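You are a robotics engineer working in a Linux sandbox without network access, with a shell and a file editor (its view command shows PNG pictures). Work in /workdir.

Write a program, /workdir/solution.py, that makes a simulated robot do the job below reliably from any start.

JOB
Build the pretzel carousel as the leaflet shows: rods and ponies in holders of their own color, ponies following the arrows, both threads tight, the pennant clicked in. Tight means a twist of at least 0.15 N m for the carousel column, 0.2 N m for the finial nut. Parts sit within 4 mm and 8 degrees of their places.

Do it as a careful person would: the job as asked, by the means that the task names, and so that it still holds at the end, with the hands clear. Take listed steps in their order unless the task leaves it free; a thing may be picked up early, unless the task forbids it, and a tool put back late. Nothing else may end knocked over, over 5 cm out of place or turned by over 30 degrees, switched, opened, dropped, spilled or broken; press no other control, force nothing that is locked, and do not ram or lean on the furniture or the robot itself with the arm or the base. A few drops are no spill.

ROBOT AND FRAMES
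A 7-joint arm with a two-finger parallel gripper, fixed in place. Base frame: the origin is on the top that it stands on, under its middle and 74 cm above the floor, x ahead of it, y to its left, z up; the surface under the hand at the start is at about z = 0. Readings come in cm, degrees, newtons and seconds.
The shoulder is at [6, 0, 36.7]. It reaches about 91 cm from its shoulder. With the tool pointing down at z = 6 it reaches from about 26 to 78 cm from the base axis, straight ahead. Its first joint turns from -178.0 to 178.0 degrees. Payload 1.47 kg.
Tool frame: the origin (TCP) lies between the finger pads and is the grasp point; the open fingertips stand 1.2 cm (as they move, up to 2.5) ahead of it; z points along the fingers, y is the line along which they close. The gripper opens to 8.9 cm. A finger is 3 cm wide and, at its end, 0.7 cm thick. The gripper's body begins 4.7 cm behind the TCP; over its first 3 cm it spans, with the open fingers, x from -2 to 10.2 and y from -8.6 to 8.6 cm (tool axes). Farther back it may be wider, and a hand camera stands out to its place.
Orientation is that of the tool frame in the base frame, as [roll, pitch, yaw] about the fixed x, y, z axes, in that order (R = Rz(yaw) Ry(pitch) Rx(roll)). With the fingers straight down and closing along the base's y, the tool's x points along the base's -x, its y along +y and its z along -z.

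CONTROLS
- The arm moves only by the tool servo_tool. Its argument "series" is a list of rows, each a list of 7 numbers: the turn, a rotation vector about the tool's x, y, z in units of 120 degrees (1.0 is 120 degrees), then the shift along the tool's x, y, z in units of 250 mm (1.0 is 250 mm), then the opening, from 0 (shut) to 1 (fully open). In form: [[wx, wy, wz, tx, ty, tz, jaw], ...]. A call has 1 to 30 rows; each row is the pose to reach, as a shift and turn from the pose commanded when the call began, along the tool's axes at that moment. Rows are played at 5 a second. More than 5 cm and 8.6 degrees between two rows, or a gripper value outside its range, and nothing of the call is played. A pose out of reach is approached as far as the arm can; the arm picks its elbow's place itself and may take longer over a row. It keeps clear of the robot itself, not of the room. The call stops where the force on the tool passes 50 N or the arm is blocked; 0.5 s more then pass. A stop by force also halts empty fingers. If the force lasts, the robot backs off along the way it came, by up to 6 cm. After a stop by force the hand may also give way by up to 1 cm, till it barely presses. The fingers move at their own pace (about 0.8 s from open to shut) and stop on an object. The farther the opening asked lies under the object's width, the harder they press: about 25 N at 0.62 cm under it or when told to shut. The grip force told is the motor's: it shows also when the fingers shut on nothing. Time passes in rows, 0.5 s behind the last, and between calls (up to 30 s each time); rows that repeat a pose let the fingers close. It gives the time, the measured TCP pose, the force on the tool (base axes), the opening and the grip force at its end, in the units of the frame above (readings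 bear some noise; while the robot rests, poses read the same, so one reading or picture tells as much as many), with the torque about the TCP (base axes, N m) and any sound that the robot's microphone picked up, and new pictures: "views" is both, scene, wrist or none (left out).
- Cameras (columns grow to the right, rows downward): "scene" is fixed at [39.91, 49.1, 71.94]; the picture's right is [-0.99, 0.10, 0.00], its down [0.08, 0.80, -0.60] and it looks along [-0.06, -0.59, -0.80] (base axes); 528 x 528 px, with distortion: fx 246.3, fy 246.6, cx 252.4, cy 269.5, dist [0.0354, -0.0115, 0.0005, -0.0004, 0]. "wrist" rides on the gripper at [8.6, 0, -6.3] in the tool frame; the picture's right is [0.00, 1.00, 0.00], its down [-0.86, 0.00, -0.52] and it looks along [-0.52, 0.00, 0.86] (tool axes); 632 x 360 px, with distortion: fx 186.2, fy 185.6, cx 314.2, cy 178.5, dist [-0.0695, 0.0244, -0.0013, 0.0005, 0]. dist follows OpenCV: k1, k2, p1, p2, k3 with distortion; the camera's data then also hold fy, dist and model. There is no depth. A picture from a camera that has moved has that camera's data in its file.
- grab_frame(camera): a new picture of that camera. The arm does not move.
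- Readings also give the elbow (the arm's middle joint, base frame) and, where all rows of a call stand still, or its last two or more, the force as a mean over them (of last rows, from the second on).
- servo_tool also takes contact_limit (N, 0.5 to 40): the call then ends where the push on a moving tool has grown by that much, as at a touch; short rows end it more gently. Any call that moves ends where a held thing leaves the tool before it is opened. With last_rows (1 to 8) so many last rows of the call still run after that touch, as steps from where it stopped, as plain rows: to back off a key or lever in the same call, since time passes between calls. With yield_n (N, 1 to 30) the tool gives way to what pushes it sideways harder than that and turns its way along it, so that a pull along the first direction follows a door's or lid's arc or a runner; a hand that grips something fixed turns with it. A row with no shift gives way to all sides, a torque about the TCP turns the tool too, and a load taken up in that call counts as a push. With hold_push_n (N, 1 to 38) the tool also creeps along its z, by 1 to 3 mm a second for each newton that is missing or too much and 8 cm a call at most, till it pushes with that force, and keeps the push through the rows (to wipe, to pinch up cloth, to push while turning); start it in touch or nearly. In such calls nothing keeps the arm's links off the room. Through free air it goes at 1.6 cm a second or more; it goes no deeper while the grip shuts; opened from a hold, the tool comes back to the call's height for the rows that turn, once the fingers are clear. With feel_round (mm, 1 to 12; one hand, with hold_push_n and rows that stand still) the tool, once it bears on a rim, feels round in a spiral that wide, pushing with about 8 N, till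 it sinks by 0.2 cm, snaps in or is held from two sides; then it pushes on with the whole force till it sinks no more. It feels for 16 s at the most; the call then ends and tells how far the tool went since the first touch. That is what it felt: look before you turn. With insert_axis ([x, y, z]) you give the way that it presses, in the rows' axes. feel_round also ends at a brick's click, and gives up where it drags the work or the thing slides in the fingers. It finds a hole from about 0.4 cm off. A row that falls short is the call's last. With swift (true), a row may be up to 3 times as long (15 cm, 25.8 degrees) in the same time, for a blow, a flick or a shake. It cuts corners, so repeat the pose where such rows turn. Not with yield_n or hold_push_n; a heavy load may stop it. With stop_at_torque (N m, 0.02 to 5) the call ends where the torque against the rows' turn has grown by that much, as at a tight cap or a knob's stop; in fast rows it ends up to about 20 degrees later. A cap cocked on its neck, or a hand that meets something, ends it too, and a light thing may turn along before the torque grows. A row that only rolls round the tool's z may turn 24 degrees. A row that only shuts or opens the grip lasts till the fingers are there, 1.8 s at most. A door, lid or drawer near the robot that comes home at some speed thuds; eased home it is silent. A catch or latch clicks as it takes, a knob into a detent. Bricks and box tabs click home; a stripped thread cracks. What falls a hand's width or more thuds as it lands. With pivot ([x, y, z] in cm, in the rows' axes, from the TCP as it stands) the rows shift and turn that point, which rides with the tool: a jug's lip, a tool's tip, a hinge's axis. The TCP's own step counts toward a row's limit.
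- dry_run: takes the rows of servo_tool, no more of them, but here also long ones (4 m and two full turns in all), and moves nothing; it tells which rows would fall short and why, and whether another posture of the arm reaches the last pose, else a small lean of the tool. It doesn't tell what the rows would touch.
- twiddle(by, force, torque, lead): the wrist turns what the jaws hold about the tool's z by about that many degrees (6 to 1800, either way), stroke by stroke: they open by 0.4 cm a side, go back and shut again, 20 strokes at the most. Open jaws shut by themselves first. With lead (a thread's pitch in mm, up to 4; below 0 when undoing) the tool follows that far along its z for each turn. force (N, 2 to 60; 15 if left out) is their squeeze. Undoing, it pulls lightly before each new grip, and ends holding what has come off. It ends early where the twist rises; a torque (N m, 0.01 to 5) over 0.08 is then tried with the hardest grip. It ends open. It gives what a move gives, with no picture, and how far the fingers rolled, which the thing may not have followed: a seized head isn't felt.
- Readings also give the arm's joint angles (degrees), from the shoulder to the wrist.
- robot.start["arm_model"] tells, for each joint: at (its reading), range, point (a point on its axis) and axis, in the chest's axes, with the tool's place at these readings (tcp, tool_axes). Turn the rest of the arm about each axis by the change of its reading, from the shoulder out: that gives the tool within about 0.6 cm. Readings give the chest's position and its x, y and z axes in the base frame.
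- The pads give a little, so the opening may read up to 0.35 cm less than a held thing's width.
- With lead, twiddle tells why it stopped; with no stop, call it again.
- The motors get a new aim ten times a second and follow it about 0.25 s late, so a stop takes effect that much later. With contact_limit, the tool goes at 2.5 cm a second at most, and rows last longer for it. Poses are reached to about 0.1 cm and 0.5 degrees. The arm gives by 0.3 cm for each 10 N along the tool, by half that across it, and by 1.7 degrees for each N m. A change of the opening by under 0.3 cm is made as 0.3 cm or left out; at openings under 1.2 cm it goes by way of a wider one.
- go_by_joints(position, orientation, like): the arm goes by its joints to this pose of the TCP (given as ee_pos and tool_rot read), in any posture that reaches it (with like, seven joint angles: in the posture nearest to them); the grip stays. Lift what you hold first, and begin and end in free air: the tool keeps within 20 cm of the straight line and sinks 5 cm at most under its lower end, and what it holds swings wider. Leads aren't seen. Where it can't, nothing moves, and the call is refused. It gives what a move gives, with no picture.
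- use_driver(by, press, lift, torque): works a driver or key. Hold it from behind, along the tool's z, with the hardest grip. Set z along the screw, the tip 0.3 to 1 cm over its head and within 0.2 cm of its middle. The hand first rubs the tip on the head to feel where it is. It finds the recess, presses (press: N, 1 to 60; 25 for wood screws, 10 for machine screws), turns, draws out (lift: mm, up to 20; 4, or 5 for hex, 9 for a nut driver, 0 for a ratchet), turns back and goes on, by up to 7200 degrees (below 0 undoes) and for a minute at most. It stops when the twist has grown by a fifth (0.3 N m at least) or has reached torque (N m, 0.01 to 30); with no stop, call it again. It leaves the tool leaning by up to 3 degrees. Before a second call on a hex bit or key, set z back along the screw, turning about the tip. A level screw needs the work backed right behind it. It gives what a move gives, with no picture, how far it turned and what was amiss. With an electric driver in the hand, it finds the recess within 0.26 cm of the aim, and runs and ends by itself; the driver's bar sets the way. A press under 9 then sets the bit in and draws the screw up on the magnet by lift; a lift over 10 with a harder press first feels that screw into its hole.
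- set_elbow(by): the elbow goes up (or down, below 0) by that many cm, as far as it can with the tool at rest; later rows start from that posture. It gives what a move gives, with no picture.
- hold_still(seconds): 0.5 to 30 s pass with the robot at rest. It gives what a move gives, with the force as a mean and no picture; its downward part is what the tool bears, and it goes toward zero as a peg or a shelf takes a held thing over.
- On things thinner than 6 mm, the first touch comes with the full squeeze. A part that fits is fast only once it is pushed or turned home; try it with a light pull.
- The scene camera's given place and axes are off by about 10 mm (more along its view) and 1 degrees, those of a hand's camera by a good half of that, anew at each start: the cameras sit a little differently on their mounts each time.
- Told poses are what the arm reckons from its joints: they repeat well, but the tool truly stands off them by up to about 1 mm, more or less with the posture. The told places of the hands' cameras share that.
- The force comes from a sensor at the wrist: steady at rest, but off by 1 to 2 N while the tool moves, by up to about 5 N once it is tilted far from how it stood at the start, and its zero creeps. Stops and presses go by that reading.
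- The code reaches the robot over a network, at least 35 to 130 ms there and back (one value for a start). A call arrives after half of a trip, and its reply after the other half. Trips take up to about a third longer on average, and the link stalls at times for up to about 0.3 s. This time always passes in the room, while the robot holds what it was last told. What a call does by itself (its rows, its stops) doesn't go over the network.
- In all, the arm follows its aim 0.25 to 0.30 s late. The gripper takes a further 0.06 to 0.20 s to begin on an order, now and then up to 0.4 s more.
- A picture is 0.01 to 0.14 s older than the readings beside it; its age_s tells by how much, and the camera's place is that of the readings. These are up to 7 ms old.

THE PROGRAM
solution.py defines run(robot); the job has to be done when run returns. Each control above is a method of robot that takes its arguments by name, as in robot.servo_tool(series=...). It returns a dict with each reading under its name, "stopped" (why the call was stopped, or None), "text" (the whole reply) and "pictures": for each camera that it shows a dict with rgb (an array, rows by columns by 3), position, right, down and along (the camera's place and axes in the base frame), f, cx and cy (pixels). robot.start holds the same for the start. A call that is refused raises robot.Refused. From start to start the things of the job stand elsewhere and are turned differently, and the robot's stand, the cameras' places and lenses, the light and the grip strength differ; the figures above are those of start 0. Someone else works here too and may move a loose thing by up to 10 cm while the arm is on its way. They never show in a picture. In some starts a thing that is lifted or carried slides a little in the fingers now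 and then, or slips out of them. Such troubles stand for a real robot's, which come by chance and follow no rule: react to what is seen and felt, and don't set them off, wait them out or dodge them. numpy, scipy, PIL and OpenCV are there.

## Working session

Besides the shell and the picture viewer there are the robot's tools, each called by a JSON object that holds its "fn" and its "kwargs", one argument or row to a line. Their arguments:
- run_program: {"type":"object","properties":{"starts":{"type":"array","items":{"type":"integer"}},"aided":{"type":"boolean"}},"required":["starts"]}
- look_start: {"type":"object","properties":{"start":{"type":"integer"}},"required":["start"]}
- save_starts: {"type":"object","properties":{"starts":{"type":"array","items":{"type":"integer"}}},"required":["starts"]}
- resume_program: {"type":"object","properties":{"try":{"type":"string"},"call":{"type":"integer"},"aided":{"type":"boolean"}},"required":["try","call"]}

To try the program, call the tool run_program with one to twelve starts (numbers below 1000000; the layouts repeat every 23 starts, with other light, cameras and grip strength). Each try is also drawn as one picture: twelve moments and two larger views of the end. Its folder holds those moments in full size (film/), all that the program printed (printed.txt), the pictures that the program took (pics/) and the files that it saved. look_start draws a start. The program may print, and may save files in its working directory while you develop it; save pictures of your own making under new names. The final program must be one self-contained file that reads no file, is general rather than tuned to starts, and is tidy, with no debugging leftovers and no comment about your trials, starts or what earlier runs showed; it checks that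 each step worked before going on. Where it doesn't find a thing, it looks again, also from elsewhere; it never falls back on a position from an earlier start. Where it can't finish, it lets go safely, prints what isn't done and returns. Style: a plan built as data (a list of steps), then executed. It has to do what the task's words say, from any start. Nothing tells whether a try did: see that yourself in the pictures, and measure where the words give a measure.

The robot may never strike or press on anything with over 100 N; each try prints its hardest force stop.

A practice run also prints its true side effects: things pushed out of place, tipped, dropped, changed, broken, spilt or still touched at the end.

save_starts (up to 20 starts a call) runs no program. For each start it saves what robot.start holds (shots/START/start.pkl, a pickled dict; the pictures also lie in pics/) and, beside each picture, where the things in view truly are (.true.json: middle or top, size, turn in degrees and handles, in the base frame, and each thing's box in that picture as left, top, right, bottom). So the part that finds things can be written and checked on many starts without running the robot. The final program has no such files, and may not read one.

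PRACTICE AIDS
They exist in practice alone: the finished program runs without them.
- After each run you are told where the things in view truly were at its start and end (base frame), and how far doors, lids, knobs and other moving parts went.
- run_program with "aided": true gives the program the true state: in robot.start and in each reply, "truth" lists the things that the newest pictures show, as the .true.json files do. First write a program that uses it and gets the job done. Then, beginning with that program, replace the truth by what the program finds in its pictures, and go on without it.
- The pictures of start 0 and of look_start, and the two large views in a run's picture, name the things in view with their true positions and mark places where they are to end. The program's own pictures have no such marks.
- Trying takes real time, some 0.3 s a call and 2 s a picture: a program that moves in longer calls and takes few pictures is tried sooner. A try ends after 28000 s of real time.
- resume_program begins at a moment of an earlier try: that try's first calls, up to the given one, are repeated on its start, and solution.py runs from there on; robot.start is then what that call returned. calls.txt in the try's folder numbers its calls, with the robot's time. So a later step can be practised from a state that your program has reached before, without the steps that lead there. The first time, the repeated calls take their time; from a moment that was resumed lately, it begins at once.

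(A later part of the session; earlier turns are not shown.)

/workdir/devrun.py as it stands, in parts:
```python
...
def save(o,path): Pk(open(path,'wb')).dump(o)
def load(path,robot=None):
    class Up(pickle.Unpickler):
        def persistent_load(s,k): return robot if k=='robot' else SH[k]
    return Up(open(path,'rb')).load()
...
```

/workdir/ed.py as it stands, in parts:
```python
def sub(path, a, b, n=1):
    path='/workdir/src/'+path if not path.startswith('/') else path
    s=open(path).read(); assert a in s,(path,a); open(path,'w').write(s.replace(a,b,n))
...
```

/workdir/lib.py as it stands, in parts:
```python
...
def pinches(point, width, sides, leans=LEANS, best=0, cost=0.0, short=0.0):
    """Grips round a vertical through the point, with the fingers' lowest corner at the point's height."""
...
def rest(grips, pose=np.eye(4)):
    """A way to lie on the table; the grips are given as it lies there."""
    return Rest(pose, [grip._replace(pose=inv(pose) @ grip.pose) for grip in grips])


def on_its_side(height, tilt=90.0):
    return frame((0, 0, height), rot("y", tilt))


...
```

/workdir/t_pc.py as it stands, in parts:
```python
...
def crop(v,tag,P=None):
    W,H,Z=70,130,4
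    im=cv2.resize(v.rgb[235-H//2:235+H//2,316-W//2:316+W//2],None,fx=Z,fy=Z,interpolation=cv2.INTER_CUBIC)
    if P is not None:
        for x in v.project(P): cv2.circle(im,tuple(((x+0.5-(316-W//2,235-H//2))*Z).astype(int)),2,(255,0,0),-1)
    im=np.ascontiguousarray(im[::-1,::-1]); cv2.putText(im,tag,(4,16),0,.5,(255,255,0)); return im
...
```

```bash
cd /workdir && cp lib.py solution.py; cat src/f_shapes.py
```

```text
# ---------------------------------------------------------------- the kit's shapes (cm, z up from each part's foot)

ROUND = tuple(range(0, 360, 15))
LEANS = (-45, -30, -15, 0, 15, 30, 45)
FLANKS = {"on its left": 1, "on its right": -1}
EDGEWISE = frame(R=rot("x", 90))

# 'swivel' is the yaw by which the shutting fingers turn the thing, 'brush' how far they may have to edge other things aside.
Grip = collections.namedtuple("Grip", "pose width opening cost swivel brush", defaults=(0.0, 0.0, 0.0))
Rest = collections.namedtuple("Rest", "pose grips")


def pinches(point, width, sides, leans=LEANS, best=0, cost=0.0, short=0.0):
    """Grips round a vertical through the point, with the fingers' lowest corner at the point's height."""
    grips = []
    for side, lean in itertools.product(sides, leans):
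        corner = 1.2 * np.clip(lean / 35, -1, 1)
        offset = polar(short * np.sign(lean), side, (1.5 - abs(corner)) * abs(math.sin(math.radians(lean))))
        pose = hand_pose(point + offset, side, lean) @ frame((-corner, 0, -tip_reach(width)))
        grips.append(Grip(pose, width, round(width + 1.2, 1), cost + (abs(lean - best) / 30) ** 2))
    return grips


def touches(point):
    """Ways to put the lowest part of the shut fingers on a point."""
    grips = []
    for side, lean, roll in itertools.product(ROUND, LEANS, (0, 30, -30)):
        lowest_part = frame((1.4 * np.sign(lean), 0.6 * np.sign(roll), tip_reach(0)))
        pose = hand_pose(point, side, lean) @ frame(R=rot("x", roll)) @ inv(lowest_part)
        grips.append(Grip(pose, 0, 0, (lean ** 2 + roll ** 2) / 900, brush=0.3))
    return grips


def snatches(contacts, middle, width, closing, angles, cost=0.0):
    """Rough grips from all round the y axis of the turn 'closing', with the fingertips just past the points of contact."""
    grips = []
    for angle, flip, depth, brush in itertools.product(angles, (0, 180), (0, 0.25, 0.9), (0, 0.3)):
        R = closing @ rot("y", angle) @ rot("z", flip)
        place = (*(middle @ R)[:2], (contacts @ R)[:, 2].max() + depth - tip_reach(width))
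        grips.append(Grip(frame(R @ place, R), width, round(width + 1.2 - 1.7 * brush, 1),
                          cost + 0.5 / (depth + 0.25) + 8 * brush, brush=brush))
    return grips


def edge_snatches(profile):
    """Rough grips on the rim of a flat thing in the x-z plane, wherever the pads meet two points that face each other."""
    rim = np.insert(np.linspace(profile, np.roll(profile, -1, axis=0), 8).reshape(-1, 2), 1, 0, axis=1)
    grips = []
    for angle, offset in itertools.product(range(0, 180, 10), np.arange(-7, 7, 0.6)):
        closing = rot("y", angle) @ rot("z", 90)
        _, along, across = (rim @ closing).T
        swept, pressed = (np.abs(across - offset) < half for half in (1.75, 1.25))
        low, high = along[swept].min(initial=9), along[swept].max(initial=-9)
        pairs = itertools.product(*(np.flatnonzero(pressed & (np.abs(along - end) < 0.05)) for end in (low, high)))
        skew, pair = min(((abs(across[i] - across[j]), [i, j]) for i, j in pairs), default=(9, None))
        if skew < 0.27 * (high - low) and high - low > 1.5:
            grips += snatches(rim[pair], closing @ (0, (low + high) / 2, offset), round(high - low, 1), closing,
                              (70, 90, 110, 250, 270, 290), 1 + 10 * skew / (high - low))
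    return grips


def rest(grips, pose=np.eye(4)):
    """A way to lie on the table; the grips are given as it lies there."""
    return Rest(pose, [grip._replace(pose=inv(pose) @ grip.pose) for grip in grips])


def on_its_side(height, tilt=90.0):
    return frame((0, 0, height), rot("y", tilt))


def on_its_flank(height, side):
    return frame((0, 0, height), rot("x", -90 * side))


class Shape:
    """solids give the outline, blocks the bulk, spots the colours seen from afar and body those seen from close by;
    turns are the yaws that leave it the same. The jaws shut by 'squeeze' under its width: a little for what is brittle.
    The rough grips serve to pick it up however it has fallen."""

    def __init__(self, solids, blocks, spots, turns=(0,), rests=None, squeeze=FULL_OPENING, body=None, rough=()):
        self.solids, self.blocks, self.turns, self.squeeze = solids, blocks, turns, squeeze
        self.spots, self.body = ([(colour, np.array(P, float)) for colour, P in groups] for groups in (spots, body or spots))
        self.rests = rests or {"upright": rest([])}
        self.rough = rough or [grip for way in self.rests.values() for grip in way.grips]
        self.balls = blocks.balls()


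def stack(*tiers):
    return sum((cylinder(*tier) for tier in tiers), Blocks())


def on_axis(*heights):
    return [(0, 0, z) for z in heights]


BASE_TOP = 2.6
SLOTS = [flat(0, 0, 60 * k) @ flat(7.44, 0, 90, BASE_TOP) for k in range(6)]
CUPS = [flat(0, 0, 60 * k + 30) @ flat(4.01, 0, 0, BASE_TOP) for k in range(6)]
ARROWS = [flat(0, 0, 60 * k + 30) @ flat(7.85, 0, 90, BASE_TOP) for k in range(6)]
POCKET = rectangle(1.05, 0.39)[::-1]
SLOT_RIM = [(x, y, 1.2) for x in (-0.9, 0, 0.9) for y in (-0.55, 0.55)]
CUP_RIM = ring(0.9, 1.6, 6)

BASE = Shape(
    [Lathe([(9.2, 0), (9.2, BASE_TOP), (0, BASE_TOP)], pitch=0.8)]
    + [Prism(outline, 0, 1.2, T) for T in SLOTS for outline in (rectangle(1.41, 0.75), POCKET)]
    + [Lathe([(1.075, 0), (1.075, 1.62), (0.8, 1.62), (0.55, 0)], T) for T in CUPS],
    stack((9.2, 0, BASE_TOP), (0.4, BASE_TOP, 3.9))
    + sum((box(-1.41, 1.41, -0.75, 0.75, 0, 1.2, T) for T in SLOTS), Blocks())
    + sum((cylinder(1.075, 0, 1.62, T) for T in CUPS), Blocks()),
    [("brown", np.r_[ring(1.8, BASE_TOP, 6), ring(6.3, BASE_TOP, 6, 30), ring(8.5, BASE_TOP, 12, 15)]),
     ("paint", np.concatenate([apply(T, SLOT_RIM[::5]) for T in SLOTS])),
     ("candy", np.concatenate([apply(T, CUP_RIM[::3]) for T in CUPS]))],
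    turns=range(0, 360, 60),
    rests={"upright": rest(pinches((0, 0, 2.8), 0.8, ROUND))})

COLUMN = Shape(
    [Lathe([(0, 0), (1.47, 0), (1.47, 1.6), (1.12, 1.6), (1.12, 7.8), (0.8, 7.8), (0.8, 14), (0.39, 14),
            (0.39, 17.1), (0, 17.1)])],
    stack((1.47, 0, 1.6), (1.12, 1.6, 7.8), (0.8, 7.8, 14), (0.39, 14, 17.1)),
    [("brass", [(0, y, 0.8) for y in (-0.8, 0, 0.8)]), ("candy", [(0, y, z) for y in (-0.6, 0.6) for z in (2.5, 4, 5.5, 7)]),
     ("white", on_axis(9, 10.5, 12, 13.3))],
    turns=ROUND,
    rests={"lying": rest([grip for along, width, cost in ((6, 2.2, 0), (3.6, 2.2, 1), (10.1, 1.6, 2))
                          for grip in pinches((along, 0, 0.25), width, (0, 180), cost=cost)], on_its_side(1.47, 93)),
           "upright": rest(pinches((0, 0, 11.3), 1.6, ROUND) + pinches((0, 0, 5.2), 2.2, ROUND, (-45, 45), cost=0.5))})

GUIDE_HOLES = ring(4, 0, 6, 30)
OUT_OF_GUIDE = 9.3

GUIDE = Shape(
    [Lathe([(0.85, 0), (5.5, 0), (5.5, 0.5), (1.39, 0.5), (1.39, 2), (0.85, 2), (0.85, 0)])]
    + [Lathe([(2, 0.5), (0.95, 0.5), (0.95, 0), (2, 0)], frame(p)) for p in GUIDE_HOLES],
    stack((5.5, 0, 0.5), (1.39, 0.5, 2)),
    [("brass", np.r_[ring(2.2, 0.5, 6), ring(4.4, 0.5, 6), ring(4.9, 0.5, 12, 15)]), ("table", GUIDE_HOLES)],
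    turns=range(0, 360, 60),
    rests={"upright": rest(pinches((0, 0, 0.7), 2.7, ROUND, (-45, -36, -25, 25, 36, 45), best=-10))})

ROD = Shape(
    [Lathe([(0, 0), (0.55, 0), (0.55, 3.0), (0.72, 3.3), (0.72, 11.7)], pitch=0.5),
     Lathe([polar(0.72, a)[:2] + (0, 11.68) for a in (-15, 10, 30, 50, 70, 90)], pitch=0.15)],
    stack((0.55, 0, 3.2), (0.72, 3.2, 11.85), (0.45, 11.85, 12.25)),
    [("own", on_axis(4.5, 6.5, 8.5, 10, 11.5))],
    turns=ROUND,
    rests={"upright": rest(pinches((0, 0, 10.3), 1.4, ROUND, best=8)),
           "lying": rest([grip for along, height, cost in ((10.5, 0.15, 0), (10.5, 0.45, 1), (8.5, 0.15, 3), (6, 0.15, 5))
                          for grip in pinches((along, 0, height), 1.4, (0, 180), cost=cost)], on_its_side(0.72))},
    squeeze=0.38,
    body=[("own", on_axis(3.8, 5.5, 7, 8.5, 10, 11.9)), ("baked", on_axis(0.5, 1.5, 2.6))])

PONY_PROFILE = [
    (-2.32, 3.19), (-2.09, 3.73), (-1.86, 3.68), (-1.87, 2.93), (-2.19, 2.23), (-2.21, 1.53), (-1.88, 1.53), (-1.75, 2.22),
    (-1.15, 2.89), (-0.32, 2.89), (-0.32, 1.5), (-1, 1.39), (-1, 0), (1, 0), (1, 1.39), (0.32, 1.5), (0.32, 2.88),
    (1.09, 2.87), (1.41, 2.1), (1.3, 1.48), (1.59, 1.47), (1.84, 2.09), (1.63, 2.82), (2.12, 2.8), (2.41, 2.27),
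    (2.61, 2.32), (2.45, 3.04), (1.74, 3.54), (1.81, 4.64), (2.31, 4.42), (2.63, 4.52), (2.64, 4.77), (1.94, 5.65),
    (1.85, 5.99), (1.54, 5.69), (0.98, 5.41), (0.36, 4.4), (-0.8, 4.3), (-1.29, 4.34), (-1.6, 4.17), (-2.15, 4.23),
    (-2.61, 3.74), (-2.68, 2.9)]
SADDLE = [(-0.82, 4.3), (-0.8, 3.42), (-0.24, 3.21), (0.31, 3.42), (0.35, 4.4)]

NOSE_TO_TAIL = (pinches((0, 0, 1.9), 5.3, (90, 270), LEANS + (-38, -22, 22, 38))
                + pinches((0, 0, 1.4), 5.3, (90, 270), LEANS + (-38, -22, 22, 38), cost=0.8)
                + pinches((0, 0, 1.9), 5.3, (90, 270), (-45, -38, 12, 15, 18, 30, 38), cost=2.0, short=0.6)
                + pinches((0, 0, 1.9), 5.3, (90, 270), (12,), cost=3.0, short=1.2))


def lying_pony(side):
    """The rest on one of its flanks. From the table it is taken straight from above; the slanting grips with which
    it can be stood up reach past it, so they serve only on a perch."""
    pose = on_its_flank(0.4, side)
    straight = rest(pinches((0, side * 3.45, 0.12), 5.3, (90, 270), (-5, 0, 5))
                    + pinches((0, side * -0.3, 0.12), 2.0, (90, 270), (0,), cost=1.0), pose).grips
    slanting = NOSE_TO_TAIL + pinches((0, 0, 1.9), 5.3, (90, 270), (-60, -52, 52, 60))
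    return Rest(pose, [grip for grip in straight + slanting if (pose @ grip.pose)[2, 2] < -0.45])


PONY = Shape(
    [Prism(PONY_PROFILE, -0.4, 0.4, EDGEWISE, faces=(1, -1))]
    + [Prism(SADDLE, 0.4 * face, 0.4 * face, EDGEWISE, faces=(face,)) for face in (1, -1)],
    box(-1.0, 1.0, -0.35, 0.35, 0, 1.4) + box(-0.32, 0.32, -0.35, 0.35, 1.4, 2.85) + box(-2.6, 2.6, -0.4, 0.4, 2.85, 4.2)
    + box(0.8, 2.3, -0.4, 0.4, 4.2, 5.6) + cylinder(0.2, 4.2, 6.0),
    [("own", [(-1.4, 0, 3.6), (0.8, 0, 3.5), (1.25, 0, 4.2), (1.5, 0, 5.1)])],
    rests={"upright": rest(NOSE_TO_TAIL + pinches((-0.2, 0, 2.9), 0.8, (0, 180), cost=1.5)),
           **{name: lying_pony(side) for name, side in FLANKS.items()}},
    squeeze=0.45,
    body=[("own", [(-2.35, 0, 3.7), (-1.4, 0, 3.6), (0.8, 0, 3.5), (1.25, 0, 4.2), (1.5, 0, 5.2), (2.3, 0, 4.75),
                   (-1.95, 0, 2.1), (1.6, 0, 2.1)]), ("brass", [(0, 0, 2.2), (-0.65, 0, 0.5), (0.65, 0, 0.5)])],
    rough=snatches([(2.65, 0, 4.7), (-2.65, 0, 3.4), (2.6, 0, 2.3)], (0, 0, 3.5), 5.3, rot("z", 90), ROUND)
    + snatches([(-0.8, 0, 3.6), (0.4, 0, 4.2), (0.4, 0, 3.0)], (0, 0, 3.6), 0.8, np.eye(3), ROUND)
    + edge_snatches(PONY_PROFILE))

CANOPY = Shape(
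    [Lathe([(9.1, 0), (9.2, 0), (9.2, 1.6), (4.8, 3.9), (1.28, 4.6), (1.28, 5.8), (0.45, 5.8), (0.45, 4.6)], pitch=0.4)],
    stack((9.2, 0, 1.6), (8.2, 1.6, 2.5), (6.5, 2.5, 3.4), (4.8, 3.4, 4.1), (2.6, 4.1, 4.55), (1.28, 4.55, 5.8)),
    [("candy", np.r_[ring(3.2, 4.2, 7), ring(6, 3.3, 11)]), ("candy", ring(8.3, 2.1, 17)), ("pink", ring(7, 2.8, 21)),
     ("brass", ring(0.8, 5.8, 4))],
    turns=ROUND,
    rests={"upright": rest(pinches((0, 0, 4.72), 2.55, ROUND, best=-10))})

NUT = Shape(
    [Lathe([(0, 0), (1.38, 0), (1.38, 1.37), (0.8, 1.75), (0.8, 2.7), (0.46, 2.7), (0.3, 2.4)], pitch=0.2)],
    stack((1.38, 0, 1.4), (0.8, 1.4, 2.7)),
    [("brass", ring(0.85, 1.2, 6))],
    turns=ROUND,
    rests={"upright": rest(pinches((0, 0, 0.2), 2.7, ROUND)),
           "lying": rest(pinches((2.1, 0, 0.12), 2.7, (0, 180), (-45, 45)), on_its_side(1.38))})


def lying_pennant(side, point, width, sides):
    """The rest on one of its flanks; it is so flat that the fingers have to stand square on the table."""
    grips = pinches((point[0], point[1] * side, 0.1), width, sides, (0,))
    return rest([grip._replace(brush=0.3) for grip in grips], on_its_flank(0.27, side))


PENNANT = Shape(
    [Lathe([(0, 0), (0.27, 0), (0.27, 4.45), (0, 4.45)], pitch=0.2),
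     Prism([(0.27, 2.15), (3.5, 3.0), (0.27, 4.2)], -0.17, 0.17, EDGEWISE, 0.2, (1, -1))],
    cylinder(0.27, 0, 4.45) + box(0.3, 1.7, -0.15, 0.15, 2.45, 3.8) + box(1.7, 3.1, -0.15, 0.15, 2.8, 3.3),
    [("green", [(0.6, 0, 2.6), (0.6, 0, 3.7), (1.6, 0, 3.1), (2.6, 0, 3.05)]), ("brass", on_axis(0.5, 1.3, 2.1, 3.6))],
    rests={"upright": rest([grip._replace(opening=opening, swivel=swivel)
                            for size, opening in ((0, 2.2), (35, 2.4), (35, 3.4), (55, 3.0), (55, 3.8), (55, 4.6))
                            for swivel in {size, -size}
                            for grip in pinches((0, 0, 2.0), 0.6, (swivel, swivel + 180), LEANS + (-38, 38), cost=size / 12)]),
           **{name: lying_pennant(side, (1.62, 3.0), 3.7, (90, 270)) for name, side in FLANKS.items()}},
    rough=[grip for side in FLANKS.values() for pinch in (((1.62, 3.0), 3.7, (90, 270)), ((0, 2.22), 4.45, (0, 180)))
           for grip in lying_pennant(side, *pinch).grips])

PENNANT_PUSHES = [grip._replace(opening=0) for grip in pinches((0, 0, 4.9), 0, ROUND, (-15, 0, 15))]

SOCKETS = [flat(0, 7.6 - 3.8 * k, 0, 1.2) for k in range(6)]
PERCHES = [flat(0, 5.7 - 3.8 * k, yaw, 3.0) for k in range(5) for yaw in (0, 180)]
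PENNANT_SOCKET = flat(0, 11.8, 0, 1.27)
PENNANT_SAG = frame(R=rot("y", 7))

RACK = Shape(
    [Prism([(-2.4, -13.25), (2.4, -13.25), (2.4, 13.75), (-2.4, 13.75)], 0, 1.2, pitch=0.6, faces=(1, -1))],
    box(-2.4, 2.4, -13.25, 13.75, 0, 1.2) + cylinder(0.7, 1.2, 2.3, flat(0, 11.8))
    + sum((cylinder(1.05, 0, 1.8, T) for T in SOCKETS), Blocks()),
    [("wood", [(x, y, 1.2) for x in (-1.7, 1.7) for y in np.linspace(-12.3, 12.8, 9)]),
     ("wood", [(-1.3, 12.8, 1.2), (0, 13.1, 1.2), (1.3, 12.8, 1.2)])])

STALLS = [flat(x, y, 0, 1.0) for x in (-4.3, 4.3) for y in (-6, 0, 6)]

TRAY = Shape(
    [Prism(rectangle(7.77, 8.42), 0, 0.9, pitch=0.6, faces=(-1,)), Prism(rectangle(7.77, 8.42), 0.9, 0.9, pitch=0.6)]
    + [solid for T in STALLS for solid in (Prism(rectangle(1.34, 0.68), -0.1, 0.91, T), Prism(POCKET, 0.91, 0.91, T, 0.15))],
    box(-7.8, 7.8, -8.5, 8.5, 0, 0.95) + sum((box(-1.4, 1.4, -0.72, 0.72, 0, 0.95, T) for T in STALLS), Blocks()),
    [("wood", [(x, y, 1) for x in (-7, -3.5, 0, 3.5, 7) for y in (-7.7, -3, 3, 7.7)])],
    turns=(0, 180))

PEG_BLOCK = Shape(
    [Prism(rectangle(3.2, 3.2), 0, 1.2, faces=(1, -1))],
    box(-3.2, 3.2, -3.2, 3.2, 0, 1.2) + cylinder(0.4, 1.2, 2.4),
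    [("wood", [(x, y, 1.2) for x in (-2.4, 0, 2.4) for y in (-2.4, 0, 2.4) if x or y])],
    turns=range(0, 360, 90))

SHEET = frame(R=rot("x", 61))

LEAFLET = Shape(
    [Prism([(-21, 0), (21, 0), (21, 30.4), (-21, 30.4)], -0.1, 0, SHEET, 1.5, (1, -1))],
    box(-21, 21, 0, 30.4, -0.6, 0, SHEET) + box(-21, 21, 1, 19.3, 0, 0.5) + box(-14, 14, 0, 24, -8, 0, SHEET),
    [("white", apply(SHEET, [(x, y, 0) for x in np.linspace(-20, 20, 9) for y in rows])) for rows in ((1.2,), (9, 18, 28))]
    + [("white", apply(SHEET, [(x, y, 0) for y in (1.2, 4, 7)])) for x in (-20, 20)]
    + [("table", [(x, -1.2, 0) for x in np.linspace(-20, 20, 9)]), ("inside", [(-12, 15, 0), (12, 15, 0)])])

SLIM = (ROD, COLUMN, PENNANT)
CARRIERS = (BASE, RACK, TRAY, PEG_BLOCK)
```

```bash
cd /workdir && cat > t_seq.py <<'E'
# wrist pictures of a try between two calls -> v/a.png
import glob,json,sys
from PIL import Image,ImageDraw
d,a,b=sys.argv[1],int(sys.argv[2]),int(sys.argv[3])
zmax=float(sys.argv[4]) if len(sys.argv)>4 else 99
calls=[l.split() for l in open(d+'/calls.txt') if l[0].isdigit()]
g=[c for c in calls if c[3]=='grab_frame']
fs=sorted(glob.glob(d+'/pics/*_wrist.png'),key=lambda f:int(f.split('/')[-1].split('_')[0]))
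off=len(fs)-len(g)
sel=[(c,fs[i+off]) for i,c in enumerate(g) if a<=int(c[0])<=b and json.load(open(fs[i+off][:-4]+'.json'))['position'][2]<zmax][:42]
W,H=280,200
M=Image.new('RGB',(6*W,(len(sel)+5)//6*H))
for k,(c,f) in enumerate(sel):
    im=Image.open(f).convert('RGB').crop((316-126,120,316+126,300)).resize((W,H),Image.LANCZOS)
    ImageDraw.Draw(im).text((3,3),c[0],fill=(255,0,0)); M.paste(im,(k%6*W,k//6*H))
M.save('v/a.png'); print(len(sel))
E
python3 t_seq.py runs/074_start1122 520 822 23
```

```text
40
```

View /workdir/v/a.png

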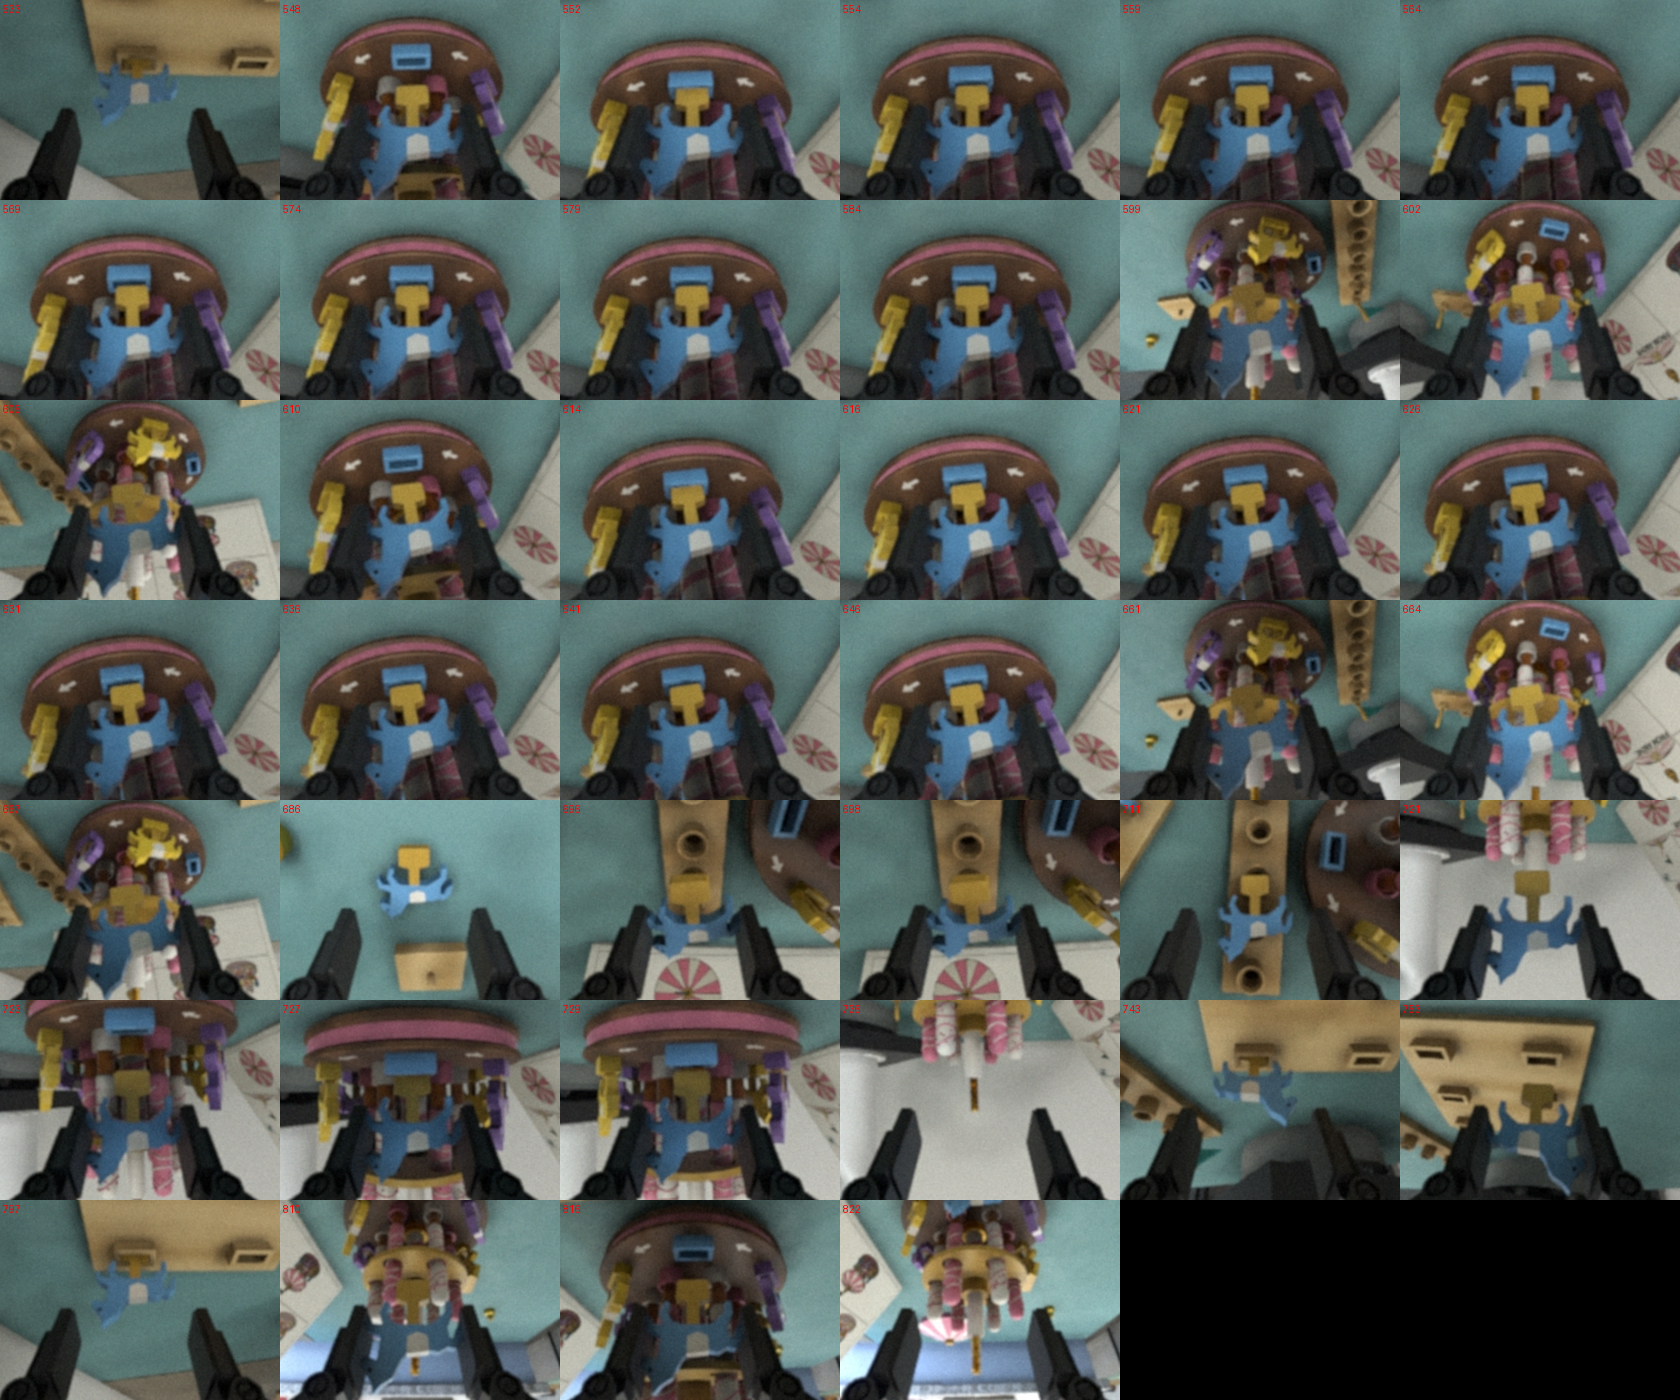

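```bash
cd /workdir && python3 - <<'E'
from ed import sub
sub("f_shapes.py", '''           "lying": rest(pinches((2.1, 0, 0.12), 2.7, (0, 180), (-45, 45)), on_its_side(1.38))})''',
 '''           "lying": rest(pinches((2.1, 0, 0.12), 2.7, (0, 180), (-45, 45)), on_its_side(1.38))},
    squeeze=0.85)''')
sub("f_shapes.py", '''    turns are the yaws that leave it the same. The jaws shut by 'squeeze' under its width: a little for what is brittle.
    The rough grips serve to pick it up however it has fallen."""''',
'''    turns are the yaws that leave it the same. The jaws shut by 'squeeze' under its width: a little for what is brittle,
    or has a neck that they would snap onto if it slid. The rough grips serve to pick it up however it has fallen."""''')
E
sh mk.sh; awk 'length>130' lib.py; python3 t_unused.py; python3 -c "import lib" && cp lib.py solution.py && rm -rf src_077 && cp -r src src_077; grep -n "squeeze" lib.py
```

```text
['__add__']
698:    turns are the yaws that leave it the same. The jaws shut by 'squeeze' under its width: a little for what is brittle,
701:    def __init__(self, solids, blocks, spots, turns=(0,), rests=None, squeeze=FULL_OPENING, body=None, rough=()):
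702:        self.solids, self.blocks, self.turns, self.squeeze = solids, blocks, turns, squeeze
769:    squeeze=0.38,
805:    squeeze=0.45,
827:    squeeze=0.85)
2223:        self.arm.set_jaws(self.grip.width - thing.shape.squeeze)
```

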